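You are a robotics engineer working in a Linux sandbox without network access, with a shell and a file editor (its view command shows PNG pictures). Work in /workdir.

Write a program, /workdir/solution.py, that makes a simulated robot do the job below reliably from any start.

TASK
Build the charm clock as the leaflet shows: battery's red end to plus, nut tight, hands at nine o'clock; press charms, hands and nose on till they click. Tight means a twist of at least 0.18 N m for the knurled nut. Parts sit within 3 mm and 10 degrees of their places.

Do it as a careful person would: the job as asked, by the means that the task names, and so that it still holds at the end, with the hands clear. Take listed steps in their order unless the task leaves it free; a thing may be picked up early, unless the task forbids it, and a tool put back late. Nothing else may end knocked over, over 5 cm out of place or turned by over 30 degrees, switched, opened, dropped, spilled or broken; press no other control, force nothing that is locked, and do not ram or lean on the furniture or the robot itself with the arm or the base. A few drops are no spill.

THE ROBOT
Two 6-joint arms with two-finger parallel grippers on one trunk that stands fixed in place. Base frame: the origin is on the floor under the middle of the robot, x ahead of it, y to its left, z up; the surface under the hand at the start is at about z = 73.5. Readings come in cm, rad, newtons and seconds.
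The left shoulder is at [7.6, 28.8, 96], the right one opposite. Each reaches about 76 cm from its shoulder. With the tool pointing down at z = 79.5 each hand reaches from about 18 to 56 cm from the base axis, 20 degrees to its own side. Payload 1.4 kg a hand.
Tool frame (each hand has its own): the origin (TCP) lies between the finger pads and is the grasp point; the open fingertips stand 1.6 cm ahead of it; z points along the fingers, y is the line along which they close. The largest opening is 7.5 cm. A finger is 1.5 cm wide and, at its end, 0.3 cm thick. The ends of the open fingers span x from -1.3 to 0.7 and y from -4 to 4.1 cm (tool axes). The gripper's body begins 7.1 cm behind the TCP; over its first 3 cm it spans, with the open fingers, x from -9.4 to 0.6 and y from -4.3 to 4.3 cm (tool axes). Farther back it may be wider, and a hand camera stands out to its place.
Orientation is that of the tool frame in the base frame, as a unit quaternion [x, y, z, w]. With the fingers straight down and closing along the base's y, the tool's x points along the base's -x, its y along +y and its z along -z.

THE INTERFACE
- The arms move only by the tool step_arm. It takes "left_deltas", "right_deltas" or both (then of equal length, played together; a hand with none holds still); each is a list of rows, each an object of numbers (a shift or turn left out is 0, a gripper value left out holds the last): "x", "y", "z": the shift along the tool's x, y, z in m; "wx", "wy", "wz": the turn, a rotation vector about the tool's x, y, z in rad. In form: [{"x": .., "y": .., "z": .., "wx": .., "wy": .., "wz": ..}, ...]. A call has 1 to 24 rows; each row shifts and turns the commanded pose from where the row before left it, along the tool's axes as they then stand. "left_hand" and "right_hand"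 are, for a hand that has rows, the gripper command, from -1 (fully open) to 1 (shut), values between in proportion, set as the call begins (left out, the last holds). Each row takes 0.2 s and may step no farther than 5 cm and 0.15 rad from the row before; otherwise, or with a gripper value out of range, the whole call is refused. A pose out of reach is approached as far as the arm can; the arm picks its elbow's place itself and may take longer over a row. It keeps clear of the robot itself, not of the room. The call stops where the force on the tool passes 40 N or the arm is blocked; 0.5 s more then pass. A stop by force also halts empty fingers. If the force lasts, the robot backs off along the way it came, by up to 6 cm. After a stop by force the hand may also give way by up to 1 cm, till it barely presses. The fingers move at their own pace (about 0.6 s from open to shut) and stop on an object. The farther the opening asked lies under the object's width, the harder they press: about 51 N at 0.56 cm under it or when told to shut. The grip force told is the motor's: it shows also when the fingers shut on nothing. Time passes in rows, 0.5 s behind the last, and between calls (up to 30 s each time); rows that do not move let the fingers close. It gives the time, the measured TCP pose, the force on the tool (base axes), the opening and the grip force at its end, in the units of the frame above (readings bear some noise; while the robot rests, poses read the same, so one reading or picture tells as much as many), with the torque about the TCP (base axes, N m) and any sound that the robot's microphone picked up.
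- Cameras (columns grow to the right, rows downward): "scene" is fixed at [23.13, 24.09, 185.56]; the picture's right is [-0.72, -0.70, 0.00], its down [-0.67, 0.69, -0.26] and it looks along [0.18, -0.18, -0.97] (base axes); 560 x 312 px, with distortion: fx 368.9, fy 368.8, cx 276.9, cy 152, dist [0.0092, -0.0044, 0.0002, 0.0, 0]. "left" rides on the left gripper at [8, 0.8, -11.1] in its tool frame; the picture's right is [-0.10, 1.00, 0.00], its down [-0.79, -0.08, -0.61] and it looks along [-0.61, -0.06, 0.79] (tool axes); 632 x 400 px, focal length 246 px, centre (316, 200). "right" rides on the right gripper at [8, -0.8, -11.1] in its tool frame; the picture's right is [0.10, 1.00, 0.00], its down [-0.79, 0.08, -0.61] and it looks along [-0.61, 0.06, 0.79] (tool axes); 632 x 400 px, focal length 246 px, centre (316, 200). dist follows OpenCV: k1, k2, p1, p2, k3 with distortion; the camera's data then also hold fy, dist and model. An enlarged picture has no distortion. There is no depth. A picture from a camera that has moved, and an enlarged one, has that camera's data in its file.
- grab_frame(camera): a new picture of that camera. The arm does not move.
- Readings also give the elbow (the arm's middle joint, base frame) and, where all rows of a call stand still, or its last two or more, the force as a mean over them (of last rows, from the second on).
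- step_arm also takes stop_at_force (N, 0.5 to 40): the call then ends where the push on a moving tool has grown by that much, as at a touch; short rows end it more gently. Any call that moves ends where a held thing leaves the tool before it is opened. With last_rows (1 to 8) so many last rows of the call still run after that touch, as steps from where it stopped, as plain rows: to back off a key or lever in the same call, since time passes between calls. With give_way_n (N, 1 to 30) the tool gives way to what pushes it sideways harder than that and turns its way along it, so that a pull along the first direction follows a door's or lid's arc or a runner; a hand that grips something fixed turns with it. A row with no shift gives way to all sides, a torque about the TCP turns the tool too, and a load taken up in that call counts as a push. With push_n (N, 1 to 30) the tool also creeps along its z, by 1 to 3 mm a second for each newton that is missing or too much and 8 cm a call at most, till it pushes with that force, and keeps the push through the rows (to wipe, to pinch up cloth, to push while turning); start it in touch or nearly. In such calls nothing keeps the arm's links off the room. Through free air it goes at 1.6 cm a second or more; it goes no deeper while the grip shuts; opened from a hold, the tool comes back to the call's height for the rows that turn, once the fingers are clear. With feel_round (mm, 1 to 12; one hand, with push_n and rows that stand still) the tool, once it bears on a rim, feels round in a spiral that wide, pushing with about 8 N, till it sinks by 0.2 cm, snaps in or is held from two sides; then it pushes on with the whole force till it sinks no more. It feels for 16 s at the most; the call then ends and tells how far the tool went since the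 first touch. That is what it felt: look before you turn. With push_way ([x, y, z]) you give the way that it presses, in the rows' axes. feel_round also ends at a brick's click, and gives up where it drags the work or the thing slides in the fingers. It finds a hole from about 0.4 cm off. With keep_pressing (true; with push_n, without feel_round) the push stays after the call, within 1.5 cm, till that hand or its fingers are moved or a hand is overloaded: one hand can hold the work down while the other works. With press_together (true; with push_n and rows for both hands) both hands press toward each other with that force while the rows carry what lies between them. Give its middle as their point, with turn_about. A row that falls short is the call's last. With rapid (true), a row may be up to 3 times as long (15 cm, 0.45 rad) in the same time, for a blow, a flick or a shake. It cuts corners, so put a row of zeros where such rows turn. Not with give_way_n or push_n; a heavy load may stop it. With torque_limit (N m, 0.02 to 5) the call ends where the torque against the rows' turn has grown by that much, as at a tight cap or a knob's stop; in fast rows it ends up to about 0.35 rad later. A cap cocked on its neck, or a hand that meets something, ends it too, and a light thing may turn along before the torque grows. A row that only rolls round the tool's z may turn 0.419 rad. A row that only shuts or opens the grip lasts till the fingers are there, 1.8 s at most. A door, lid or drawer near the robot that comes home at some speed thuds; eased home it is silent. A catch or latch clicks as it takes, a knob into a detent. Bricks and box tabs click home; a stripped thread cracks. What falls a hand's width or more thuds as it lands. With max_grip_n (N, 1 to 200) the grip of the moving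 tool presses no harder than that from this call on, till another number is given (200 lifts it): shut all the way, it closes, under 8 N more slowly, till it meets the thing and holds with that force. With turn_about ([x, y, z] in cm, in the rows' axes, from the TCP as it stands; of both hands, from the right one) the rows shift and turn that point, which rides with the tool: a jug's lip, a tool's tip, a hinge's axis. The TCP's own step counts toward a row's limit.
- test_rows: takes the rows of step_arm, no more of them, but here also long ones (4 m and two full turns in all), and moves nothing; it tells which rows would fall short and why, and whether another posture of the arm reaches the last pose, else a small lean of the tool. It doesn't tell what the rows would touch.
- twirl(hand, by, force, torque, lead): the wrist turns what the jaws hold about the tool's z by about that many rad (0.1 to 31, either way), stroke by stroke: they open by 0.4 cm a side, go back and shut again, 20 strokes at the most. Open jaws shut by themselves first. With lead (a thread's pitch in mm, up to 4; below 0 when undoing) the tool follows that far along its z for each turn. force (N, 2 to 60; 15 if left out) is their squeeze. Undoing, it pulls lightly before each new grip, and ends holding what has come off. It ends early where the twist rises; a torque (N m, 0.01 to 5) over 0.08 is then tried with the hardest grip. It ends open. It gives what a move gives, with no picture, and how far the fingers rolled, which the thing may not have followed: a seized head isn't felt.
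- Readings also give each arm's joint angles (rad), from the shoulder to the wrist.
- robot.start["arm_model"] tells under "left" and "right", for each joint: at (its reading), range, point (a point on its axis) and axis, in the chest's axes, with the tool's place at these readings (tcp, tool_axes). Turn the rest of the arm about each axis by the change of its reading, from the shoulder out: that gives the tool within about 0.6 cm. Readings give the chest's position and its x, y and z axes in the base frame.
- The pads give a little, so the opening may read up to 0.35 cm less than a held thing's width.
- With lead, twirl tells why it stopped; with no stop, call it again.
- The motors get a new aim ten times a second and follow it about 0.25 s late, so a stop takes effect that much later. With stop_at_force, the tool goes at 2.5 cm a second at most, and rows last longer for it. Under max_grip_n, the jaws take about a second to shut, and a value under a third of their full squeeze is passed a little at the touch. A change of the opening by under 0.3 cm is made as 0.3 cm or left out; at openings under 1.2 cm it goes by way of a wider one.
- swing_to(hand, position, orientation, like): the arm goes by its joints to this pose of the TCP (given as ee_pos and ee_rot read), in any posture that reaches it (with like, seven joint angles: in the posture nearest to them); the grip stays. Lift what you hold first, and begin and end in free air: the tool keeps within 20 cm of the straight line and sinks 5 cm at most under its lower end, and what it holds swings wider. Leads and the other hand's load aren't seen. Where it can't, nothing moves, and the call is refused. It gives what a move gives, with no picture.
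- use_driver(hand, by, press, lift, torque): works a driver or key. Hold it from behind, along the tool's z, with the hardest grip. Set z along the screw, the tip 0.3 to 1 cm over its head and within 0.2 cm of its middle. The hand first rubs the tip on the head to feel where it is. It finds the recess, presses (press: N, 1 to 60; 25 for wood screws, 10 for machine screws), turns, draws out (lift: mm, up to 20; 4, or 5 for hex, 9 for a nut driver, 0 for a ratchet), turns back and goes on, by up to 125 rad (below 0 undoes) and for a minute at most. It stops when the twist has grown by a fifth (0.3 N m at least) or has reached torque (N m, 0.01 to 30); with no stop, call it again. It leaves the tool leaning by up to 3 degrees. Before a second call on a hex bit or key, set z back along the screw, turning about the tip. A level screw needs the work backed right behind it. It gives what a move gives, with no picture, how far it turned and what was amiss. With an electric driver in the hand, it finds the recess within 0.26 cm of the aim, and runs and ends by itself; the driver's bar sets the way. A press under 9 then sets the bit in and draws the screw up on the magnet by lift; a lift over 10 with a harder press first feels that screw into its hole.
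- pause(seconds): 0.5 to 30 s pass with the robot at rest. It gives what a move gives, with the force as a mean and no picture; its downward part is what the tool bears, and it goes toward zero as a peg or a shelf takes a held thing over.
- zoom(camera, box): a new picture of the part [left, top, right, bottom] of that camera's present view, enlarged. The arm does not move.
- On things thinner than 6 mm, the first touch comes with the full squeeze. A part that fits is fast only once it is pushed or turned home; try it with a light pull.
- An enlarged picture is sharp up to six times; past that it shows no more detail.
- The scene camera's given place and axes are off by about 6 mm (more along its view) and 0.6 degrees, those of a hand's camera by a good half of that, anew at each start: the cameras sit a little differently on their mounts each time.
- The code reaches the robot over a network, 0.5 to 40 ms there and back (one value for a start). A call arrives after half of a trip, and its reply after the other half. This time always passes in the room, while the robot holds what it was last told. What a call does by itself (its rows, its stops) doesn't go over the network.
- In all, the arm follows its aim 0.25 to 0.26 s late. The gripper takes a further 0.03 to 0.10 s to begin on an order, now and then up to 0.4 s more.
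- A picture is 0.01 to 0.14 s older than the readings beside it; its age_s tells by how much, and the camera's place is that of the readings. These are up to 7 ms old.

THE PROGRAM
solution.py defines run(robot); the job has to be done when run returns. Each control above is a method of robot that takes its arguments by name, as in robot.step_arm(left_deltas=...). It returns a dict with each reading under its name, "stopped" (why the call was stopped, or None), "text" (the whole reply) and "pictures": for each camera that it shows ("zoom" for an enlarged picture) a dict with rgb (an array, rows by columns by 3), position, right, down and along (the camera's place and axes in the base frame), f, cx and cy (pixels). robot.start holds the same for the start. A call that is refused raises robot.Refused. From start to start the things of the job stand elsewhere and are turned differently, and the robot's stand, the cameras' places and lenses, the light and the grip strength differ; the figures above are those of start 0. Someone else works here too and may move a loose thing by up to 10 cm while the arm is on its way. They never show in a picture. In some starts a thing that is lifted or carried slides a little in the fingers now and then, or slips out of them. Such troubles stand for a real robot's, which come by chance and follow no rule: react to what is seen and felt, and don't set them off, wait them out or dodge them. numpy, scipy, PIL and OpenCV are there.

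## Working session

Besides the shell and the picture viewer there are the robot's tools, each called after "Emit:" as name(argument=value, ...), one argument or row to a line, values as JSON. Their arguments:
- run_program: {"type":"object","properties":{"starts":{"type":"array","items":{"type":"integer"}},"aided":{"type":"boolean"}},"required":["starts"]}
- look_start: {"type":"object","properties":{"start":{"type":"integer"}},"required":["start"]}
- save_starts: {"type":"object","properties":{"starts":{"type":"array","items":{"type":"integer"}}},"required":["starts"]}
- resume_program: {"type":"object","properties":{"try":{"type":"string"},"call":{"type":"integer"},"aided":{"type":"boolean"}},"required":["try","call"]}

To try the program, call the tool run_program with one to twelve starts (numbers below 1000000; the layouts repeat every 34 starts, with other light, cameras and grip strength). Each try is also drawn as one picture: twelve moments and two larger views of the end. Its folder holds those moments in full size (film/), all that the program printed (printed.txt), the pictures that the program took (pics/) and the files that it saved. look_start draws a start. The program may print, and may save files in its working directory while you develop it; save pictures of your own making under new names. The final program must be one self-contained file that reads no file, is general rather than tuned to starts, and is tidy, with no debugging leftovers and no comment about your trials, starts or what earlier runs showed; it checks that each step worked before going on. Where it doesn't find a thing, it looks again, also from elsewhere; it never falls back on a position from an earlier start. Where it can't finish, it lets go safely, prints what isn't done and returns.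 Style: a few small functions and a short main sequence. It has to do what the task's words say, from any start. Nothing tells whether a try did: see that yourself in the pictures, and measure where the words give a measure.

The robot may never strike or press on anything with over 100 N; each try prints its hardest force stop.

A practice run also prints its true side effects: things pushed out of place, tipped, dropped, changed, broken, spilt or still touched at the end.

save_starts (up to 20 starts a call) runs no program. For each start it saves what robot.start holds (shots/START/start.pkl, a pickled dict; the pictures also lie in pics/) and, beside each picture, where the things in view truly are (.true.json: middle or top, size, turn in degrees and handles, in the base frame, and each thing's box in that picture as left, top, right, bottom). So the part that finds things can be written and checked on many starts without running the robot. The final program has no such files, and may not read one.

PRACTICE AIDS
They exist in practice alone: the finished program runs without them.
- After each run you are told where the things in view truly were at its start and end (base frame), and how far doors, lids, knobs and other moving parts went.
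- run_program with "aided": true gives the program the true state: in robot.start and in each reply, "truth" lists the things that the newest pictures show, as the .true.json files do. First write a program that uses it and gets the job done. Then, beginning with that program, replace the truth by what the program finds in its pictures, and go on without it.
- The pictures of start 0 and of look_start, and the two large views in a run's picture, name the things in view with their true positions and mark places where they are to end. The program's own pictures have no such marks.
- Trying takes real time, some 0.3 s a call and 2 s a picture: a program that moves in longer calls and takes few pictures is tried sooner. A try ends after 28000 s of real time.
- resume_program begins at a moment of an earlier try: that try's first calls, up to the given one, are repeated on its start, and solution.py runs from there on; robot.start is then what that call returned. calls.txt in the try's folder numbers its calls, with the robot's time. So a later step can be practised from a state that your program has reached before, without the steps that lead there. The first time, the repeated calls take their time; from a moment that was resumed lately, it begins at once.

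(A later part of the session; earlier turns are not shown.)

```bash
cd /workdir; cat src/c_vision* src/d_arm*
```

```text
# ---------------------------------------------------------------- vision

LYING, LEANING = (0.3, 0.3, 0.4, 0.01, 0.01, 0.15), (0.5, 0.5, 0.8, 0.15, 0.15, 0.15)


def tone(rgb):
    """Colour as logarithms, with brightness counting little, so that light and shade matter less."""
    rgb = np.asarray(rgb, np.float32)
    logs = np.log(np.maximum(rgb, 0.2 * rgb.max(-1, keepdims=True)) + 6)
    return logs - 0.7 * logs.mean(-1, keepdims=True)


def shaded(colour, beside):
    """The colour of a side face, which is darker and mirrors what lies beside it."""
    beside = np.asarray(beside, float)
    return np.asarray(colour) * 0.5 * (beside / beside.mean(-1, keepdims=True)) ** 0.8


def glaring(colour, share=0.4):
    return (1 - share) * np.asarray(colour) + share * np.array(WHITE)


class Picture:
    def __init__(self, rgb, focal, centre, camera, fingers=()):
        self.rgb, self.focal, self.centre, self.camera = rgb, focal, np.asarray(centre, float), camera
        self.fingers = list(fingers)
        self.size = np.array(rgb.shape[1::-1])
        self.smooth = cv2.GaussianBlur(rgb.astype(np.float32), (0, 0), 0.7)
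        self.tone = tone(self.smooth)

    def project(self, points):
        local = (np.asarray(points) - self.camera[:3, 3]) @ self.camera[:3, :3]
        return self.centre + self.focal * local[..., :2] / np.maximum(local[..., 2:], 0.3)

    def on_plane(self, pixels, z):
        rays = np.insert((pixels - self.centre) / self.focal, 2, 1, axis=-1) @ self.camera[:3, :3].T
        return self.camera[:3, 3] + rays * (z - self.camera[2, 3]) / np.minimum(rays[..., 2:], -1e-3)

    def scale(self, point):
        """Pixels for a centimetre at this point."""
        return self.focal / max((point - self.camera[:3, 3]) @ self.camera[:3, 2], 0.3)

    def paint(self, layers):
        """A map of the layer on top at each pixel, and the outlines of the traced pieces."""
        labels, outlines = np.full(self.size[::-1], -1, np.int16), []
        for index, layer in enumerate(layers):
            for piece in layer.pieces:
                pixels = self.project(piece)
                if (pixels.max(0) > 0).all() and (pixels.min(0) < self.size).all():
                    hull = cv2.convexHull(pixels.astype(np.float32), returnPoints=False)[:, 0]
                    cv2.fillConvexPoly(labels, np.round((pixels[hull] - 0.5) * 16).astype(np.int32), index, shift=4)
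                    if layer.traced:
                        outlines.append((index, piece[hull], pixels[hull]))
        return labels, outlines


def camera_pose(data):
    pose = shift(*data['position'])
    pose[:3, :3] = Rotation.from_matrix(np.c_[data['right'], data['down'], data['along']]).as_matrix()
    return pose


def outline_samples(picture, layers, own):
    """Points on the visible outlines of the layers in the range own, with normals and the colours on both sides."""
    labels, outlines = picture.paint(layers)
    rows = [np.zeros((0, 6))]
    for index, corners, pixels in outlines:
        if index in own:
            sides = np.roll(pixels, -1, 0) - pixels
            lengths = norm(sides, axis=1) + 1e-9
            ends = np.cumsum(lengths)
            marks = np.arange(2, ends[-1], 4)
            i = np.searchsorted(ends, marks)
            share = ((ends[i] - marks) / lengths[i])[:, None]
            rows.append(np.c_[corners[i] * share + np.roll(corners, -1, 0)[i] * (1 - share),
                              sides[i, ::-1] * [1, -1] / lengths[i, None], np.full(len(i), index)])
    rows = np.vstack(rows)
    pixels = picture.project(rows[:, :3])
    inside = ((pixels > 4) & (pixels < picture.size - 4)).all(1)
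    rows, pixels = rows[inside], pixels[inside]
    inner, outer = (labels[tuple((pixels + step * rows[:, 3:5]).astype(int).T[::-1])] for step in (-1.3, 1.6))
    colours = np.array([layer.colour for layer in layers] + [MAT], float)
    seen = (inner == rows[:, 5]) & (outer < inner) & (colours[inner] != colours[outer]).any(1)
    return rows[seen, :3], rows[seen, 3:5], colours[inner[seen]], colours[outer[seen]]


def find_edges(picture, pixels, normals, inner, outer, reach):
    """Along each normal: where the colour changes from inner to outer, and how well it does."""
    steps = np.arange(-reach - 2, reach + 2.01, 0.5)
    path = pixels[:, None] + steps[:, None] * normals[:, None] - 0.5
    across = normals[:, None, ::-1] * [-1.2, 1.2]

    def sample(image):
        return sum(cv2.remap(image, (path + k * across).astype(np.float32), None, cv2.INTER_LINEAR,
                             borderMode=cv2.BORDER_REPLICATE) for k in (-1, 0, 1)) / 3

    tones, scores = sample(picture.tone), []
    change = tones[:, :-8] - tones[:, 8:]
    for colour in (inner, shaded(inner, outer), glaring(inner)):
        wanted = (tone(colour) - tone(outer))[:, None]
        size = norm(wanted, axis=2) + 1e-6
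        along = (change * wanted).sum(2) / size
        aside = np.sqrt(np.maximum((change ** 2).sum(2) - along ** 2, 0))
        scores.append((np.minimum(along, 1.2 * size + 0.2 * along) - 0.7 * aside) / size)
    score = np.max(scores, 0)
    row, best = np.arange(len(pixels)), np.argmax(score * (1 - 0.3 * (steps[4:-4] / reach) ** 2), 1)
    ramp = sample(picture.smooth)[row[:, None], best[:, None] + np.arange(9)]
    span = (ramp[:, 0] - ramp[:, 8])[:, None]
    share = np.clip(((ramp - ramp[:, 8:]) * span).sum(2) / ((span ** 2).sum(2) + 1e-6), -0.2, 1.2)
    offset = steps[best] + 0.5 * (share.sum(1) - 0.5)
    return pixels + offset[:, None] * normals, np.clip((score[row, best] - 0.15) / 0.3, 0, 1)


def refine(picture, model, prior, spread, reach=0.3, behind=(), before=None, start=None):
    """Fits a model's outlines to the picture. Returns its pose and the share of the outline that was found."""
    behind, before = list(behind), picture.fingers if before is None else list(before)
    own = range(len(behind), len(behind) + len(model))
    stiffness = 1 / np.square(spread)
    six = np.zeros(6) if start is None else untwist(inv(prior) @ start)
    widest = np.clip(reach * picture.scale(prior[:3, 3]), 4, 40)
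    for pixel_reach in np.geomspace(widest, 3, int(2 + widest ** 0.5)).round():
        pose = prior @ twist(six)
        points, normals, inner, outer = outline_samples(picture, behind + moved(model, pose) + before, own)
        if len(points) < 12:
            return pose, 0.0
        edges, trust = find_edges(picture, picture.project(points), normals, inner, outer, pixel_reach)
        points = carry(inv(pose), points)

        def misfit(values):
            return ((picture.project(carry(prior @ twist(values), points)) - edges) * normals).sum(1)

        for tolerance in np.maximum(0.6, pixel_reach / 3 * 0.75 ** np.arange(4)):
            error = misfit(six)
            slope = np.stack([(misfit(six + 1e-4 * unit) - error) / 1e-4 for unit in np.eye(6)], 1)
            weight = trust / (1 + (error / tolerance) ** 2) ** 2 / (3 * tolerance) ** 2
            six = six - np.linalg.solve(slope.T @ (slope * weight[:, None]) + np.diag(stiffness),
                                        slope.T @ (weight * error) + stiffness * six)
    return prior @ twist(six), float(np.mean(trust * (abs(misfit(six)) < 1.5)))


def against_mat(picture):
    """The picture with the mat's light and shade evened out, a mask of the bare mat, and one of the open view."""
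    grid = np.dstack(np.meshgrid(*(np.arange(n) + 0.5 for n in picture.size)))
    places = picture.on_plane(grid, TABLE)
    fingers = (picture.paint(picture.fingers)[0] >= 0).astype(np.uint8)
    view = cv2.dilate(fingers, np.ones((5, 5), np.uint8)) == 0
    hue = picture.tone - picture.tone.mean(2, keepdims=True)
    mat_hue = tone(MAT) - tone(MAT).mean()
    mat = view & (norm(hue - mat_hue, axis=2) < 0.2) & (hue[..., 1] - hue[..., 0] > 0) & (hue[..., 1] > 0.03)
    mat &= (abs(places[..., 0] - 48) < 34) & (abs(places[..., 1]) < 65)
    if mat.sum() < 500:
        return picture.smooth, mat, view
    local = np.median(picture.smooth[mat], axis=0) * np.ones_like(picture.smooth)
    scale = picture.scale(np.median(places[mat], axis=0))
    for blur in (8, 3, 1.5):
        even = picture.smooth / local * MAT
        if blur < 8:
            mat = view & (norm(tone(even) - tone(MAT), axis=2) < 0.15)
        small = cv2.resize(np.dstack([picture.smooth, np.ones(mat.shape)]) * mat[..., None], None, fx=0.125, fy=0.125,
                           interpolation=cv2.INTER_AREA)
        sums = cv2.resize(cv2.GaussianBlur(small, (0, 0), blur * scale / 8), tuple(map(int, picture.size)))
        local = (sums[..., :3] + 0.02 * local) / (sums[..., 3:] + 0.02)
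    even = (picture.smooth / local * MAT).astype(np.float32)
    return even, view & (norm(tone(even) - tone(MAT), axis=2) < 0.17), view


def erased(picture, even, layers):
    """The evened picture with bare mat wherever it shows what these layers lead one to expect."""
    labels, tones, result = picture.paint(layers)[0], tone(even), even.copy()
    for index in np.unique(labels[labels >= 0]):
        near = cv2.dilate((labels == index).astype(np.uint8), np.ones((7, 7), np.uint8)) > 0
        near[near] = unlike(tones[near], layers[index].colour) < 0.3
        result[near] = MAT
    return result


def match(picture, even, view, name, place, slack, yaws=None):
    """Slides and turns a coloured drawing of the part over the picture. Returns the likeliest poses, with scores."""
    model, symmetry = KINDS[name].model, KINDS[name].symmetry
    points = points_of(model)
    middle = (points.min(0) + points.max(0)) / 2
    radius = norm(points - middle, axis=1).max()
    place = np.r_[place[:2], place[2] + middle[2]]
    pixels = picture.project(place + prism(oval(radius), -middle[2], middle[2]))
    zoom = min(1.0, (34 + 3 * radius) / np.ptp(pixels, axis=0).max())
    pad = int(slack * picture.scale(place) * zoom) + 1
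    corner, size = pixels.min(0) - 4 / zoom, np.ceil(np.ptp(pixels, axis=0) * zoom).astype(int) + 9
    warp = np.c_[np.eye(2) * zoom, pad - (corner - 0.5) * zoom - 0.5]
    patch, valid = (cv2.warpAffine(cv2.GaussianBlur(image, (0, 0), 0.3 / zoom), warp, tuple(map(int, size + 2 * pad)))
                    for image in (even, view.astype(np.float32)))
    tones = tone(patch)
    from_mat = norm(tones - tone(MAT), axis=2)
    gains = []
    for layer in model:
        off = unlike(tones, layer.colour)
        gains.append(((from_mat - off) / (from_mat + off + 0.05) * (valid > 0.9)).astype(np.float32))
    clutter = (np.clip(from_mat / 0.2 - 0.6, 0, 1) * (valid > 0.9)).astype(np.float32)
    canvas = Picture(np.zeros((*size[::-1], 3)), picture.focal * zoom, (picture.centre - corner) * zoom, picture.camera)
    found = []
    for yaw in np.radians(np.arange(0, 360 / symmetry, 15 if symmetry > 5 else 10)) if yaws is None else yaws:
        pose = flat(*place, yaw) @ shift(*-middle)
        labels = canvas.paint(moved(model, pose))[0]
        body = (labels >= 0).astype(np.float32)
        fringe = cv2.dilate(body, np.ones((7, 7), np.uint8)) - cv2.dilate(body, np.ones((3, 3), np.uint8))
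        total = sum(cv2.matchTemplate(gain, (labels == index).astype(np.float32), cv2.TM_CCORR) for index, gain in enumerate(gains))
        _, score, _, at = cv2.minMaxLoc((total - 0.5 * cv2.matchTemplate(clutter, fringe, cv2.TM_CCORR)) / (body.sum() + 1))
        moved_to = picture.on_plane(picture.project(place) + (np.array(at) - pad) / zoom, place[2])
        found.append(Thing(name, shift(*(moved_to - place)) @ pose, likeness=score))
    scores = np.array([thing.score for thing in found])
    peaks = (scores >= ndimage.maximum_filter1d(scores, 5, mode='wrap')) & (scores > scores.max() - 0.1)
    return [found[index] for index in np.argsort(-scores) if peaks[index]][:4]


def unlike(tones, colour):
    """How far tones are from a colour in light, in shade, overexposed or in glare."""
    looks = [colour, shaded(colour, MAT), np.multiply(colour, 0.6), np.minimum(glaring(colour, 0.25), [190, 205, 195]),
             *(glaring(colour, share) for share in (0.12, 0.25, 0.4, 0.65, 1))]
    return (norm(tones[..., None, :] - tone(looks), axis=-1) + [0, 0.03, 0.03, 0.06, 0.02, 0.04, 0.05, 0.09, 0.12]).min(-1)


def blobs(picture, even, mat, view):
    """Patches that stand out from the mat: the place on the table, the area in cm2 and the tones of each."""
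    solid = cv2.morphologyEx((view & ~mat).astype(np.uint8), cv2.MORPH_OPEN, np.ones((2, 2), np.uint8))
    count, labels, stats, centres = cv2.connectedComponentsWithStats(solid)
    for index in range(1, count):
        place = picture.on_plane(centres[index] + 0.5, TABLE + 0.5) - [0, 0, 0.5]
        if stats[index, 4] > 25 and 12 < place[0] < 82 and abs(place[1]) < 68:
            yield place, stats[index, 4] / picture.scale(place) ** 2, tone(even[labels == index])


def identify(picture, even, view, name, place, slack, spread, reach, yaws=None, behind=()):
    """The best fit of a kind of thing near a place."""
    best = Thing(name, shift(*place))
    for guess in match(picture, even, view, name, place, slack, yaws):
        nearby = yaw_of(guess.pose) + np.radians([-5, 0, 5])
        guess = match(picture, even, view, name, np.r_[guess.middle[:2], place[2]], 0.3 * slack + 0.2, nearby)[0]
        if guess.likeness > 0.05:
            fit = Thing(name, *refine(picture, guess.model, guess.pose, spread, reach, behind), guess.likeness)
            best = max(best, fit, key=lambda thing: thing.score)
    return best


def in_view(picture, view, thing):
    """Whether a thing lies inside the picture and mostly clear of the fingers."""
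    pixels = picture.project(points_of(thing.layers))
    return ndimage.map_coordinates(view.astype(float), pixels.T[::-1], order=0).mean() > 0.9


def spot(picture, names):
    """The small parts that lie on the mat in this picture."""
    even, mat, view = against_mat(picture)
    found = []
    for place, area, tones in blobs(picture, even, mat, view):
        if 1.0 < area < 30:
            fits = [identify(picture, even, view, name, place, 0.8 if area < 12 else 2.5, LYING, 0.2)
                    for name in names if np.mean(unlike(tones, KINDS[name].model[0].colour) < 0.3) > 0.25]
            for thing in sorted(fits, key=lambda fit: -fit.score):
                if thing.share > 0.5 and thing.score > 0.8 and in_view(picture, view, thing) and not any(map(thing.overlaps, found)):
                    found.append(thing)
    return found


# ---------------------------------------------------------------- the arms

SHOULDERS = {'left': shift(6, 30, 96), 'right': shift(6, -30, 96)}
UPPER_ARM, FOREARM, FOREARM_BEND, WRIST = 26.4, np.hypot(24.5, 6), np.arctan2(6, 24.5), 7.4
FLANGE = turn(1, np.pi) @ shift(4.4, 0, 16.63)
LOWEST = np.array([-2.0, -1.5, FOREARM_BEND + 0.15, -1.5, -1.45, -2.0])
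HIGHEST = np.array([2.0, 2.0, 2.9, 1.5, 1.45, 2.0])
FRICTION_LAG, LOADED_LAG = np.array([7, 4, 6, 6, 6.5, 6]) / 1000, np.array([0, 9, 0, 0, 0, 0]) / 1000
BACKLASH = np.array([2.7, 0, 0, 0, 1, 0.5]) / 1000
STIFFNESS = np.array([80, 80, 80, 10, 10, 10]) * 100
WIDE_OPEN, FINGERTIP, PAD = 7.5, 1.6, np.array([-0.05, 0, 1.25])
HOVER, CRUISE = 4.0, TABLE + 11


def forward(shoulder, joints):
    """The tool's pose(s) for six joint angles."""
    q = np.moveaxis(joints, -1, 0)
    return (shoulder @ turn(2, q[0]) @ shift(2) @ turn(1, q[1]) @ shift(z=UPPER_ARM) @ turn(1, q[2])
            @ shift(-6, 0, 24.5) @ turn(1, q[3]) @ shift(z=WRIST) @ turn(1, -np.pi) @ turn(0, q[4]) @ turn(2, q[5]) @ FLANGE)


def inverse(shoulder, pose, least_bend=0.0):
    """The joint angles for the tool's pose(s). Where that is too far, the arm stretches toward it."""
    wrist = inv(shoulder) @ pose @ inv(FLANGE)
    swing = np.arctan2(wrist[..., 1, 3], wrist[..., 0, 3])
    m = turn(2, -swing) @ wrist
    dip = np.pi + np.arctan2(m[..., 0, 2], m[..., 2, 2])
    out, up = m[..., 0, 3] - 2 - WRIST * np.sin(dip), m[..., 2, 3] - WRIST * np.cos(dip)
    cosine = (out ** 2 + up ** 2 - UPPER_ARM ** 2 - FOREARM ** 2) / (2 * UPPER_ARM * FOREARM)
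    bend = np.arccos(np.clip(cosine, -1, np.cos(least_bend)))
    lift = np.arctan2(out, up) - np.arctan2(FOREARM * np.sin(bend), UPPER_ARM + FOREARM * np.cos(bend))
    return np.stack([swing, lift, bend + FOREARM_BEND, dip - lift - bend - FOREARM_BEND,
                     np.arcsin(np.clip(-m[..., 1, 2], -1, 1)), np.arctan2(m[..., 1, 0], m[..., 1, 1])], -1)


def pointing(heading, pitch):
    """The tool's turn: fingers down, leaning forward by pitch, the camera looking along heading."""
    return turn(2, heading) @ turn(1, np.pi - np.asarray(pitch))


def hand_points(opening):
    """Points on the fingers, the gripper's body and its camera, in the tool frame."""
    points = [block(7.2, 10.2, -2.2, 2.2, -12.4), block(7.2, 8.7, -2.2, 2.2, -10.2), block(-9.4, 1, -5, 5, -7.1)]
    for z in (1.6, 1.4, 1.0, 0.5, 0, -1, -2, -3, -4, -5.2):
        back, front, thick = (np.interp(-z, -FINGER[:, 0], column) for column in FINGER.T[1:])
        points += [[(x, side * (opening / 2 + y), z) for x in np.linspace(back, front, 5) for y in (0, thick) for side in (-1, 1)]]
    return np.vstack(points)


def as_rows(poses):
    steps = [untwist(inv(a) @ b) * [0.01, 0.01, 0.01, 1, 1, 1] for a, b in zip(poses, poses[1:])]
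    return [dict(zip(('x', 'y', 'z', 'wx', 'wy', 'wz'), map(float, step))) for step in steps]


class Arm:
    """One arm with its camera. Its joints and poses are the true ones: the readings, corrected by the calibration."""

    def __init__(self, robot, side):
        self.robot, self.side, self.shoulder = robot, side, SHOULDERS[side]
        self.offsets, self.sag, self.reading = np.zeros(6), np.zeros(2), None
        self.lag = self.load = np.zeros(6)
        self.clicked = False
        self.note(robot.start)
        data = robot.start['pictures'][side]
        self.given_lens = self.lens = inv(self.pose) @ camera_pose(data)
        self.focal, self.centre, self.size = data['f'], (data['cx'], data['cy']), np.array(data['rgb'].shape[1::-1])

    def note(self, reply):
        pose = shift(*reply[self.side + '_ee_pos'])
        pose[:3, :3] = Rotation.from_quat(reply[self.side + '_ee_rot']).as_matrix()
        motors = inverse(SHOULDERS[self.side], pose)
        self.reading = motors if self.reading is None else np.clip(self.reading, motors - BACKLASH, motors + BACKLASH)
        self.opening, self.torque, self.reply = reply[self.side + '_width'], reply[self.side + '_wrist_torque'][2], reply
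        self.clicked |= any(sound in str(reply.get('heard')) for sound in ('snap', 'click'))

    def errors(self, joints):
        """What the true joint angles have more than the readings."""
        errors = np.zeros_like(joints) + self.offsets
        errors[..., 1] += self.sag[0] * (np.sin(joints[..., 1]) - 0.5)
        errors[..., 3] += self.sag[1] * np.sin(joints[..., 1:4].sum(-1))
        return errors

    @property
    def joints(self):
        return self.reading + self.errors(self.reading)

    @property
    def pose(self):
        return forward(self.shoulder, self.joints)

    def margin(self, poses):
        """How far (rad) the joints stay from their limits at the pose(s); below 0 it is out of reach.

        The elbow's room counts less, as a stretched arm is unsteady.
        """
        joints = inverse(self.shoulder, poses)
        reading = joints - self.errors(joints)
        return np.minimum((np.minimum(reading, joints) - LOWEST) * [1, 1, 0.45, 1, 1, 1], HIGHEST - reading).min(-1)

    def send(self, rows, opening=None, **options):
        if opening is not None:
            options[self.side + '_hand'] = float(np.clip(1 - 2 * opening / WIDE_OPEN, -1, 1))
        self.note(self.robot.step_arm(**{self.side + '_deltas': rows}, **options))
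        if self.reply['stopped'] or 'now the measured' in self.reply['text']:
            self.lag = self.load = np.zeros(6)
        log('step', self, rows=rows, options=options)  # DBG
        return self.reply['stopped']

    def give(self, joints, push):
        """How far the aims must lie past these angles for the soft joints to press the fingers straight down."""
        steps = forward(self.shoulder, joints + 1e-4 * np.eye(6)) - forward(self.shoulder, joints)
        return -push * (steps @ np.r_[PAD, 1])[:, 2] / 1e-4 / STIFFNESS

    def follow(self, path, push=None, stride=4.0, rest=1, least=1, **options):
        """Goes through a list of joint angles. The last aim leads by as much as friction will hold each joint back.

        With push (N, 0 too) the hand expects to bear on something, and presses down with that force.
        """
        path = np.vstack([self.reading, np.clip(path - self.errors(np.array(path)), LOWEST, HIGHEST)])
        last = path[-1] - path[-2]
        way, far = np.sign(last), abs(last) > 0.015
        friction = FRICTION_LAG + LOADED_LAG * abs(np.sin(path[-1, 1]))
        carried = self.lag if push is not None else np.clip(self.lag, -2.5 * friction, 2.5 * friction)
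        slack = friction - carried * way
        loads = [self.load] + [self.give(joints, push or 0) for joints in path[1:]]
        aims = path + loads + np.array([self.lag] + [carried] * (len(path) - 1))
        aims[-1] += way * np.where(far, slack, np.maximum(slack, 0.001) * np.clip(abs(last) / 0.002, 0, 1) ** 2)
        rows = []
        for a, b in zip(aims, aims[1:]):
            poses = forward(self.shoulder, np.linspace(a, b, 9))
            length = sum(max(norm(six[:3]) / stride, norm(six[3:]) / 0.12) for six in map(untwist, inv(poses[:-1]) @ poses[1:]))
            count = max(int(max(length, abs(b - a)[:3].max() / 0.12)) + 1, least)
            rows += as_rows(forward(self.shoulder, np.linspace(a, b, count + 1)))
        rows += [{'x': 0}] * rest
        for first in range(0, len(rows), 24):
            if self.send(rows[first:first + 24], **options):
                return self.reply['stopped']
        self.load, self.lag = loads[-1], aims[-1] - loads[-1] - self.reading
        if push is None:
            self.lag = np.where(far, friction * way, np.clip(self.lag, -2.5 * friction, 2.5 * friction))
        return None

    def press(self, push):
        """Presses down with a force from where the hand is."""
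        self.follow([self.joints], push, stride=0.8, rest=2)

    def relax(self):
        """Takes back the aims' lead, so that nothing jumps when the fingers move."""
        aims = np.linspace(self.reading + self.lag + self.load, self.reading, 4)
        if not self.send(as_rows(forward(self.shoulder, aims))):
            self.lag, self.load = aims[-1] - self.reading, np.zeros(6)

    def line(self, pose):
        """Joint angles along the straight way from here to a pose."""
        start = self.pose
        way = untwist(inv(start) @ pose)
        count = int(max(norm(way[:3]) / 2, norm(way[3:]) / 0.1)) + 1
        return [inverse(self.shoulder, start @ twist(way * (k + 1) / count), 0.2) for k in range(count)]

    def go(self, path, **options):
        if path and self.follow(path, **options):
            raise Trouble(f'the {self.side} arm met something: {self.reply["stopped"]}')

    def move(self, pose, **options):
        self.go(self.line(pose), **options)

    def lift(self, height=HOVER):
        self.move(shift(z=height) @ self.pose, least=2, rest=2)

    def come_down(self, pose, **options):
        """Goes to a pose from just above it, so that friction holds the joints back in a known way."""
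        self.move(shift(z=1.0) @ pose, least=3, **options)
        self.move(pose, least=4, rest=3)

    def miss(self, pose):
        """How far the finger pads are from where they would be at that pose."""
        return (self.pose - pose)[:3] @ np.r_[PAD, 1]

    def raised(self, joints, height):
        """The posture nearest to this one in which no part of the hand is below that height."""
        for _ in range(4):
            pose = forward(self.shoulder, joints)
            missing = height - carry(pose, hand_points(WIDE_OPEN))[:, 2].min()
            if missing > 0.05:
                joints = inverse(self.shoulder, shift(z=missing) @ pose, 0.35)
                joints = np.clip(joints - self.offsets, LOWEST, HIGHEST) + self.offsets
        return joints

    def travel(self, pose, **options):
        """Goes up, across above everything on the table, and down to a pose."""
        heights = np.linspace(TABLE, CRUISE, 4)[1:]
        start, goal = self.joints, inverse(self.shoulder, pose, 0.3)
        up, down = ([self.raised(joints, height) for height in heights] for joints in (start, goal))
        across = [self.raised(joints, CRUISE) for joints in np.linspace(up[-1], down[-1], 6)[1:-1]]
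        path = [start] + up + across + down[::-1] + [goal]
        self.go([b for a, b in zip(path, path[1:]) if norm(a - b) > 1e-3], rest=2, **options)

    def park(self):
        outward = np.sign(self.shoulder[1, 3])
        pose = shift(20, 52 * outward, 98) @ pointing(outward, 0)
        if apart(self.pose, pose) > 3:
            self.travel(pose)

    def grip(self, opening, **options):
        before = self.reading
        if not self.send([{'x': 0}] * 3, opening, **options):
            self.lag = self.lag + before - self.reading

    def shut(self):
        """Shuts the fingers gently, so that nothing is flicked away, and then squeezes."""
        self.relax()
        self.grip(0, max_grip_n=6)
        self.grip(0, max_grip_n=200)

    def wait(self):
        self.send([{'x': 0}] * 4)

    def look(self, points=None, box=None):
        """A picture, enlarged to take in these points or that box."""
        camera = self.pose @ self.lens
        if points is not None:
            pixels = Picture(np.zeros((8, 8, 3)), self.focal, self.centre, camera).project(points)
            box = np.clip([pixels.min(0), pixels.max(0)], 0, self.size).ravel()
        if box is None:
            data = self.robot.grab_frame(camera=self.side)['pictures'][self.side]
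        else:
            half = self.size / 2 * np.clip(np.max(np.subtract(box[2:], box[:2]) / self.size), 1 / 5, 0.99)
            middle = np.clip(np.add(box[2:], box[:2]) / 2, half, self.size - half)
            data = self.robot.zoom(camera=self.side, box=[*map(float, middle - half), *map(float, middle + half)])['pictures']['zoom']
        log('pic', self, data=data)  # DBG
        return Picture(data['rgb'], data['f'], (data['cx'], data['cy']), camera, moved(finger_model(self.opening), self.pose))
```

```bash
cd /workdir; cat src/e_calibrate* src/f_bench* src/g_plan*
```

```text
# ---------------------------------------------------------------- calibration

def viewpoints(arm, place, count):
    """Well spread poses from which the hand camera sees a place clear of the fingers."""
    outward = np.arctan2(*(place - arm.shoulder[:3, 3])[1::-1])
    for distances in ((24, 29), (24, 29, 35, 42)):
        grid = np.meshgrid(outward + np.linspace(-1.5, 1.5, 11), np.linspace(-0.3, 0.75, 8), (-0.25, 0, 0.25), distances)
        heading, pitch, roll, distance = (axis.ravel() for axis in grid)
        poses = pointing(heading, pitch) @ turn(0, roll)
        sight = carry(arm.lens, distance[:, None] * [0, -0.3, 0.95])
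        poses[:, :3, 3] = place - (poses[:, :3, :3] @ sight[..., None])[..., 0]
        hand = carry(poses, hand_points(WIDE_OPEN))
        poses = poses[(arm.margin(poses) > 0.14) & (hand[..., 2].min(1) > CRUISE + 1) & (hand[..., 0].min(1) > 20)]
        if len(poses) > 35:
            break
    joints, chosen = inverse(arm.shoulder, poses) * [1, 1, 1, 1.5, 1.5, 0.7], [arm.joints]
    for _ in range(min(count, len(poses))):
        index = norm(joints[:, None] - chosen, axis=2).min(1).argmax() if len(chosen) > 1 else norm(joints - joints.mean(0), axis=1).argmin()
        chosen.append(joints[index])
        yield poses[index]


def around(thing, margin):
    """Points that enclose a thing with a margin."""
    points = points_of(thing.model)
    low, high = points.min(0), points.max(0)
    return carry(thing.pose, prism(oval(*(high - low)[:2] / 2 + margin, *(high + low)[:2] / 2), low[2], high[2]))


def find_large(picture, name, yaws=None, level=0.0):
    """The base or the dial in a picture whose camera pose may be some degrees off."""
    even, mat, view = against_mat(picture)
    fits = [identify(picture, even, view, name, place + [0, 0, level], 5, (3, 3, 3, 0.1, 0.1, 0.2), 1.2, yaws)
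            for place, area, _ in blobs(picture, even, mat, view) if 120 < area < 900]
    log_text('large', name, [round(thing.share, 2) for thing in fits])  # DBG
    return max((thing for thing in fits if thing.share > 0.72), key=lambda thing: thing.score, default=None)


# What is calibrated, as usual value and spread: joint offsets, sag, the shoulder's mount, the camera's mount.
USUAL = np.r_[np.zeros(6), 0.009, 0.01, 0, 0, -0.5, 0, -0.01, np.zeros(6)]
SPREAD = np.r_[0.01, 0.015, 0.015, 0.07, 0.04, 0.04, 0.005, 0.005, 3, 3, 0.6, 0.008, 0.008, [0.3] * 3, [0.006] * 3]


def adjust(arm, sightings, base, first):
    """Fits an arm's errors to its sightings of the base and of its own fingers. Returns each sighting's misfit.

    The first arm also places the base.
    """
    readings, bases, fingers = map(np.array, zip(*sightings))
    start, ahead = base.pose, np.array([0, 0.7, 1.3, 1.14, 0, 0])

    def misfit(values):
        own = USUAL + SPREAD * values[3:]
        arm.offsets, arm.sag, arm.lens = own[:6], own[6:8], twist(own[13:]) @ arm.given_lens
        arm.shoulder = SHOULDERS[arm.side] @ twist(np.r_[own[8:13], 0])
        base.pose = flat(*start[:2, 3] + values[:2] * first, TABLE, yaw_of(start) + values[2] * first)
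        seen = inv(base.pose) @ forward(arm.shoulder, readings + arm.errors(readings)) @ arm.lens @ bases
        return np.r_[np.ravel(np.c_[untwist(seen) / [0.07, 0.07, 0.06, 0.003, 0.003, 0.003],
                                    untwist(arm.lens @ fingers) / [0.08, 0.04, 0.08, 0.02, 0.02, 0.01]]),
                     (forward(arm.shoulder, ahead + arm.errors(ahead)) - forward(SHOULDERS[arm.side], ahead))[:2, 3] / 0.8,
                     values[:3] / 10, values[3:]]

    fit = least_squares(misfit, np.zeros(3 + len(USUAL)))
    fit = least_squares(misfit, fit.x, loss='soft_l1', f_scale=2)
    log_text('cal', len(sightings), np.sqrt(np.mean(fit.fun[:-24] ** 2)), base.pose[:2, 3], np.degrees(arm.offsets), fit.x[9:])  # DBG
    return norm(misfit(fit.x)[:12 * len(sightings)].reshape(-1, 12), axis=1)


def find_fingers(arm, picture):
    """Where a picture shows the fingers, and the share of their outline."""
    fits = []
    for step in np.vstack([np.zeros(3), np.eye(3), -np.eye(3)]):
        start = arm.pose @ shift(*0.6 * step)
        fits.append(refine(picture, finger_model(arm.opening), arm.pose, [0.3] * 3 + [0.006] * 3, 0.6, before=[], start=start))
        if fits[-1][1] > 0.8:
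            break
    return max(fits, key=lambda fit: fit[1])


def calibrate(arm, base, first):
    """Calibrates an arm from several views of the base."""
    sightings = []
    for pose in viewpoints(arm, base.pose[:3, 3], 14):
        arm.travel(pose)
        arm.grip(WIDE_OPEN)
        tag('cal')  # DBG
        picture = arm.look(np.vstack([around(base, 1.5 if len(sightings) > 1 else 5), carry(arm.pose, block(0, 0, -4.5, 4.5, -1, 2))]))
        if len(sightings) > 1:
            seen = Thing('base', *refine(picture, base.model, base.pose, (1, 1, 1, 0.04, 0.04, 0.04), 1.2))
        else:
            seen = find_large(picture, 'base', yaw_of(base.pose) + np.array([-0.1, 0, 0.1]))
        fingers, share = find_fingers(arm, picture)
        log_text('seen', seen and seen.share, share)  # DBG
        if seen and seen.share > 0.68 and share > 0.65:
            sightings.append((arm.reading, *inv(picture.camera) @ [seen.pose, fingers]))
            misfits = adjust(arm, sightings, base, first)
            if len(sightings) > 5 and misfits.max() > 5:
                log_text('OUTLIER', misfits)  # DBG
                del sightings[misfits.argmax()]
                adjust(arm, sightings, base, first)
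        if len(sightings) == 8:
            break
    if len(sightings) < 5:
        raise Trouble(f'the {arm.side} arm could not be calibrated')


# ---------------------------------------------------------------- what lies where

def lookouts(side):
    """Poses from which an arm's camera covers its half of the table, from ever more sides."""
    for y, heading in ((22, 0), (6, -0.5), (38, 0.5)):
        for x, z, pitch in ((42, 97, 0), (29, 98, -0.25), (52, 95, 0.3)):
            yield shift(x, y * side, z) @ pointing(heading * side, pitch)


class Bench:
    """The two arms, and what is known of the things on the table."""

    def __init__(self, robot):
        self.arms = [Arm(robot, 'left'), Arm(robot, 'right')]
        self.base, self.load, self.tight = None, None, False
        self.loose, self.fitted, self.tried = [], [], []
        self.dice = np.random.default_rng(0)

    def use(self, arm):
        for other in self.arms:
            if other is not arm:
                other.park()

    def set_up(self):
        """Finds the base, calibrates both arms on it and looks the table over."""
        self.use(self.arms[0])
        base = self.find_base(self.arms[0])
        for arm, side in zip(self.arms, (1, -1)):
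            self.use(arm)
            calibrate(arm, base, side == 1)
            for pose in list(lookouts(side))[:3]:
                self.scan(arm, pose, ['dial', *SMALL_PARTS])
        self.base = base

    def find_base(self, arm):
        for pose in lookouts(1):
            arm.travel(pose)
            tag('find')  # DBG
            base = find_large(arm.look(), 'base')
            if base:
                return base
        raise Trouble('the base is not to be seen')

    def scan(self, arm, pose, names):
        self.use(arm)
        arm.travel(pose, opening=WIDE_OPEN)
        tag('tile')  # DBG
        if 'dial' in names and not self.known('dial'):
            self.loose += filter(None, [find_large(arm.look(), 'dial')])
        width, height = arm.size / 2
        for left in (0, width / 2, width):
            self.notice(arm.look(box=[left, 0, left + width, height]), set(names) - {'dial'})

    def notice(self, picture, names):
        for thing in spot(picture, sorted(names)):
            rivals = [other for other in self.loose if thing.overlaps(other)]
            if all(thing.score > other.score or self.surplus(thing.name) < 0 < self.surplus(other.name) for other in rivals):
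                self.loose = [other for other in self.loose if other not in rivals] + [thing]

    def look_around(self, arm, place, name):
        """Looks for a thing that is not where it was: at once from here, then from above that place."""
        self.notice(arm.look(), [name])
        for pose in list(viewpoints(arm, np.r_[place[:2], TABLE], 2)):
            arm.travel(pose, opening=WIDE_OPEN)
            tag('around')  # DBG
            if name == 'dial':
                self.loose += filter(None, [None if self.known(name) else find_large(arm.look(), name)])
            else:
                self.notice(arm.look(place + prism(oval(13), 0)), [name])

    def look_on_clock(self, arm, name):
        """Looks for a thing that may have fallen on the clock."""
        self.use(arm)
        place = next(step.place for step in STEPS if step.name == name)
        level = DIAL_SEAT + DIAL_FACE if self.fitted[1:] else BASE_TOP
        places = np.vstack([prism(oval(7.5, count=9), level), [[0, 0, max(level, DIAL_SEAT)], place[:3, 3]]])
        for pose in list(viewpoints(arm, self.base.pose[:3, 3], 3)):
            arm.travel(pose, opening=WIDE_OPEN)
            self.locate(arm, reach=1.2)
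            tag('onclock')  # DBG
            picture, clock = arm.look(around(self.base, 4)), moved(self.clock(), self.base.pose)
            even, _, view = against_mat(picture)
            even = erased(picture, even, clock)
            fits = [identify(picture, even, view, name, place, 3.5, LEANING, 0.3, behind=clock) for place in carry(self.base.pose, places)]
            fitted = [Thing(thing.name, self.base.pose @ thing.pose) for thing in self.fitted if thing.name == name]
            best = max(fits, key=lambda fit: fit.score * (not any(map(fit.overlaps, fitted + self.known(name)))))
            log_text('on clock', name, best.share, best.likeness, (inv(self.base.pose) @ best.pose)[:3, 3], np.degrees(lean_of(best.pose)))  # DBG
            if best.share > 0.55 and best.score > 0.8:
                return self.loose.append(best)

    def known(self, name):
        """The best seen loose things of a name, as many as are still needed."""
        things = sorted((thing for thing in self.loose if thing.name == name), key=lambda thing: -thing.score)
        return things[:len(things) - self.surplus(name)]

    def surplus(self, name):
        """How many more things of a name seem to lie about than are still needed."""
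        return sum(thing.name == name for thing in self.loose) - sum(step.name == name for step in STEPS[len(self.fitted):])

    def find(self, name):
        """The loose things of a name. If none is known, the arms search the table."""
        for poses in zip(lookouts(-1), lookouts(1)):
            for arm, pose in zip(self.arms[::-1], poses):
                pose = shift(*self.dice.uniform([-3, -6, -3], [3, 6, 0])) @ pose
                if not self.known(name) and arm.margin(pose) > 0:
                    self.scan(arm, pose, [name])
        for arm in self.arms:
            if not self.known(name) and name != 'dial':
                self.look_on_clock(arm, name)
        if not self.known(name):
            raise Trouble(f'no {name} is to be seen')
        return self.known(name)

    def bears(self, thing):
        """Whether a loose thing lies on the clock."""
        return thing.pose[2, 3] > TABLE + 0.7 and apart(thing.pose, self.base.pose) < 11 + thing.radius

    def resting(self, thing):
        """A loose thing's pose, set level on the table unless it lies on the clock."""
        return thing.pose if self.bears(thing) else flat(*thing.pose[:2, 3], TABLE, yaw_of(thing.pose))

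    def surroundings(self, thing):
        """What shows behind a loose thing, and how far it may lie from where it was seen."""
        return (moved(self.clock(), self.base.pose), LEANING) if self.bears(thing) else ((), LYING)

    def confirm(self, arm, thing):
        """Looks at a loose thing from close by and corrects its pose. Tells whether it is still there."""
        tag('hover')  # DBG
        picture, (behind, spread) = arm.look(around(thing, 2)), self.surroundings(thing)
        even, _, view = against_mat(picture)
        place, reach = np.r_[thing.middle[:2], thing.pose[2, 3] if behind else TABLE], 0.6 if behind or thing.radius > 9 else 0.25
        matched = identify(picture, erased(picture, even, behind), view, thing.name, place, 2, spread, reach, behind=behind)
        refitted = Thing(thing.name, *refine(picture, thing.model, thing.pose, spread, 2 * reach, behind))
        seen = max(matched, refitted, key=lambda fit: fit.share + 0.1 * (fit is matched))
        log_text('hover', thing.name, matched.share, matched.likeness, refitted.share, (seen.middle - thing.middle), np.degrees(wrap(yaw_of(seen.pose) - yaw_of(thing.pose))), 'z', seen.pose[2, 3] - TABLE)  # DBG
        others = [] if seen.share > 0.7 or behind else filter(seen.overlaps, spot(picture, SMALL_PARTS))
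        others = [other for other in others if other.name != thing.name and other.share > seen.share + 0.2]
        self.loose += others
        if others: log_text('MISTAKEN', others[0].name, others[0].share)  # DBG
        if others or seen.share < 0.4:
            return False
        thing.pose = min(seen.turns(), key=lambda pose: norm(pose[:3, :3] - thing.pose[:3, :3]))
        return True

    def clock(self):
        """A model of the clock as far as it is built. What may sit a little off its place is not traced."""
        names = [thing.name for thing in self.fitted]
        layers = [] if 'dial' in names else list(self.base.model)
        for thing in self.fitted[names.index('dial') if 'dial' in names else 0:]:
            layers += [layer._replace(traced=layer.traced and thing.name == 'dial') for layer in thing.layers]
        stacked = [points_of(thing.layers)[:, 2].max() for thing in self.fitted if not thing.pose[:2, 3].any()]
        return layers + (shaft_model(max(stacked)) if stacked else [])

    def locate(self, arm, before=(), reach=0.6):
        """Corrects the clock's pose from where the hand is, as the base may slide. Tells whether it was seen."""
        prior = flat(*self.base.pose[:2, 3], TABLE, yaw_of(self.base.pose))
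        for widen in (1, 2.5):
            tag('clock')  # DBG
            picture = arm.look(around(self.base, 1.5))
            pose, share = refine(picture, self.clock(), prior, (0.6, 0.6, 0.25, 0.01, 0.01, 0.06), reach * widen,
                                 before=[*before, *picture.fingers], start=self.base.pose)
            log_text('clock', share, untwist(inv(self.base.pose) @ pose) * [1, 1, 1, 57.3, 57.3, 57.3], 'z', pose[2, 3] - TABLE)  # DBG
            if share > 0.5:
                self.base.pose = pose
                return True
            arm.wait()
        return False

    def find_clock(self, arm):
        """Looks for the clock from high above, wherever it may have got to."""
        mounted = any(thing.name == 'dial' for thing in self.fitted)
        self.use(arm)
        for pose in list(viewpoints(arm, self.base.pose[:3, 3], 4)):
            arm.travel(pose, opening=WIDE_OPEN)
            if self.locate(arm, reach=1.2):
                return
            seen = find_large(arm.look(), 'dial' if mounted else 'base', level=DIAL_SEAT * mounted)
            if seen:
                self.base.pose = flat(*seen.pose[:2, 3], TABLE, yaw_of(seen.pose))
                if self.locate(arm, reach=1.5):
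                    return
        raise Trouble('the clock is not to be seen')

    def relief(self, without, additions=()):
        lying = [layer for thing in self.loose if thing is not without for layer in thing.layers]
        return Relief(moved([*self.clock(), *additions], self.base.pose), lying)


class Relief:
    """A map of how high things stand, and a second one that leaves a wide berth round the clock."""
    CELL, CORNER, SHAPE = 0.2, np.array([0, -80]), (450, 800)
    BEAM_FRONT, BEAM_LOW, BEAM_TOP = 17.2, 78.7, 86.5

    def __init__(self, clock, others):
        clock, others = self.draw(clock), self.draw(others)
        self.heights = cv2.dilate(np.maximum(clock, others), np.ones((3, 3), np.uint8))
        self.berth = cv2.dilate(clock + (clock > TABLE), cv2.getStructuringElement(cv2.MORPH_ELLIPSE, (9, 9)))

    def draw(self, layers):
        heights = np.full(self.SHAPE, TABLE, np.float32)
        for piece in sorted((piece for layer in layers for piece in layer.pieces), key=lambda piece: piece[:, 2].max()):
            cv2.fillConvexPoly(heights, cv2.convexHull(np.array(self.cells(piece)[::-1]).T.copy()), float(piece[:, 2].max()))
        return heights

    def cells(self, points):
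        cells = np.clip(np.round((points[..., :2] - self.CORNER) / self.CELL), 0, np.subtract(self.SHAPE, 1))
        return tuple(np.moveaxis(cells.astype(np.int32), -1, 0))

    def blocked(self, points, heights):
        """For each set of points: the share that lies below a map, or in the beam that carries the arms."""
        beam = (points[..., 0] < self.BEAM_FRONT) & (points[..., 2] > self.BEAM_LOW)
        return (points[..., 2] < np.maximum(heights[self.cells(points)] + 0.1, self.BEAM_TOP * beam)).mean(-1)

    def free_spots(self, radius):
        """Places on the mat, within easy reach, that have nothing standing within that radius."""
        room = ndimage.distance_transform_edt(self.heights <= TABLE) * self.CELL
        places = np.array([(x, y, TABLE) for x in range(24, 54, 2) for y in range(-36, 46, 2)])
        rooms, spots = room[self.cells(places)], []
        for index in np.argsort(-np.minimum(rooms, radius + 3) + 0.01 * norm(places[:, :2] - [32, 5], axis=1)):
            if rooms[index] > radius and all(norm(places[index] - spot) > 7 for spot in spots):
                spots.append(places[index])
        return spots[:12]


# ---------------------------------------------------------------- choosing a hold

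# A hold: the tool's pose in the part's frame, the part's width between the jaws, a cost, and whether it serves for fitting.
Hold = namedtuple('Hold', 'tool width cost exact')
# A move: with which arm and hold to take a thing, where to bring it, and whether that is its place on the clock.
Move = namedtuple('Move', 'cost thing arm hold stop final')
DETOUR, CRAMPED = 1.0, 20


def tool_on(grip, pitch):
    """The tool's pose in a part's frame for a grip."""
    tool = pointing(grip.heading, pitch)
    height = grip.tip - carry(tool, hand_points(0))[:, 2].min()
    return shift(*[grip.x, grip.y] - carry(tool, PAD)[:2], height) @ tool


def holds_on(name, tried=()):
    """All holds on a kind of part. Those near one that was tried before cost more."""
    holds = []
    for pitch in np.radians([*range(-30, 50, 6), 51, 54]):
        for grip in KINDS[name].grips:
            tool = tool_on(grip, pitch)
            repeats = sum(norm((tool - other.tool)[:3, :3]) < 0.5 for other in tried)
            holds.append(Hold(tool, grip.width, grip.cost + 3 * (pitch - 0.05) ** 2 + 0.5 * max(repeats - 1, 0), grip.cost < 3))
    return holds


def sight_lines(arm, tools):
    """Points between the camera, as it hovers over each of these poses, and the near side of what lies there."""
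    near, camera = carry(tools, [[1.3, -1, 1], [1.3, 1, 1]]), carry(tools, [arm.lens[:3, 3]]) + [0, 0, HOVER]
    return np.concatenate([near + share * (camera - near) for share in np.linspace(0.15, 0.9, 12)], axis=1)


def strain(arm, poses, holds, relief, gap):
    """For each pose of a part and each hold: how awkward that is for an arm; infinite where it cannot be done.

    The gap is what the fingers need to open. With a wide one the part is on the table, and the clock must be well away.
    """
    tools = np.reshape(poses, (-1, 1, 4, 4)) @ np.array([hold.tool for hold in holds])
    margin = np.minimum(arm.margin(tools), arm.margin(shift(z=HOVER) @ tools))
    result = np.where(margin > 0.03, np.interp(margin, [0.03, 0.13, 0.25], [4, 0.6, 0]), np.inf)
    for index, hold in enumerate(holds):
        able = np.flatnonzero(result[:, index] < np.inf)
        if len(able):
            narrow, wide = (carry(tools[able, index], hand_points(hold.width + room)) for room in (gap, gap + 0.8))
            cost = 0.5 * (relief.blocked(wide, relief.heights) > 0)
            if gap > 0.5:
                share = relief.blocked(wide, relief.berth) + relief.blocked(sight_lines(arm, tools[able, index]), relief.heights)
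                cost += CRAMPED * ((share > 0) + 3 * share)
            result[able, index] += np.where(relief.blocked(narrow, relief.heights) > 0, np.inf, cost)
    return result


def best_holds(arm, poses, holds, relief, gap):
    """The cheapest holds for a part in any of its equal poses: cost, hold and pose of each."""
    costs = strain(arm, poses, holds, relief, gap) + [hold.cost for hold in holds]
    return [(costs[:, index].min(), holds[index], poses[costs[:, index].argmin()])
            for index in np.argsort(costs.min(0)) if costs[:, index].min() < np.inf]


def route(bench, thing, goal, direct=True):
    """The cheapest next move toward the goal.

    Where no single hold suits both ends, the thing is first set down on a free spot, turned to suit the next hold.
    """
    relief, room, holds = bench.relief(thing), bench.relief(thing, FINISHED), holds_on(thing.name, bench.tried)
    exact = [hold for hold in holds if hold.exact]
    picks = {arm: best_holds(arm, [bench.resting(thing)], holds, relief, 1.0) for arm in bench.arms}
    fits = {arm: best_holds(arm, Thing(thing.name, goal).turns(), exact, relief, 0.4) for arm in bench.arms}
    moves = [Move(cost + other, thing, arm, hold, pose, True) for arm in bench.arms for cost, hold, _ in picks[arm]
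             for other, same, pose in fits[arm] if direct and same is hold]
    stops = [flat(*spot, yaw) for spot in room.free_spots(thing.radius + 1.5) for yaw in np.radians(np.arange(0, 360, 15))]
    if stops and min((move.cost for move in moves), default=np.inf) > DETOUR:
        onward = np.full(len(stops), np.inf)
        for arm in bench.arms:
            if fits[arm]:
                costs, chosen, _ = zip(*fits[arm][:20])
                onward = np.minimum(onward, (strain(arm, stops, chosen, room, 1.0) + costs + [hold.cost for hold in chosen]).min(1))
        for arm in bench.arms:
            if picks[arm]:
                costs, chosen, _ = zip(*picks[arm][:30])
                total = 0.5 * (strain(arm, stops, chosen, relief, 1.0) + costs) + onward[:, None] + DETOUR
                total += 0.005 * np.array([[apart(stop, thing.pose)] for stop in stops])
                stop, index = np.unravel_index(total.argmin(), total.shape)
                moves.append(Move(total.min(), thing, arm, chosen[index], stops[stop], False))
    return min(moves, key=lambda move: move.cost, default=Move(np.inf, thing, *[None] * 4))


def hemmed_in(bench, thing):
    """Whether the finished clock would keep both hands from a thing, or hide it from their cameras."""
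    relief, holds = bench.relief(thing, FINISHED), holds_on(thing.name)
    return all(cost > CRAMPED for arm in bench.arms for cost, _, _ in best_holds(arm, [bench.resting(thing)], holds, relief, 1.4))
```

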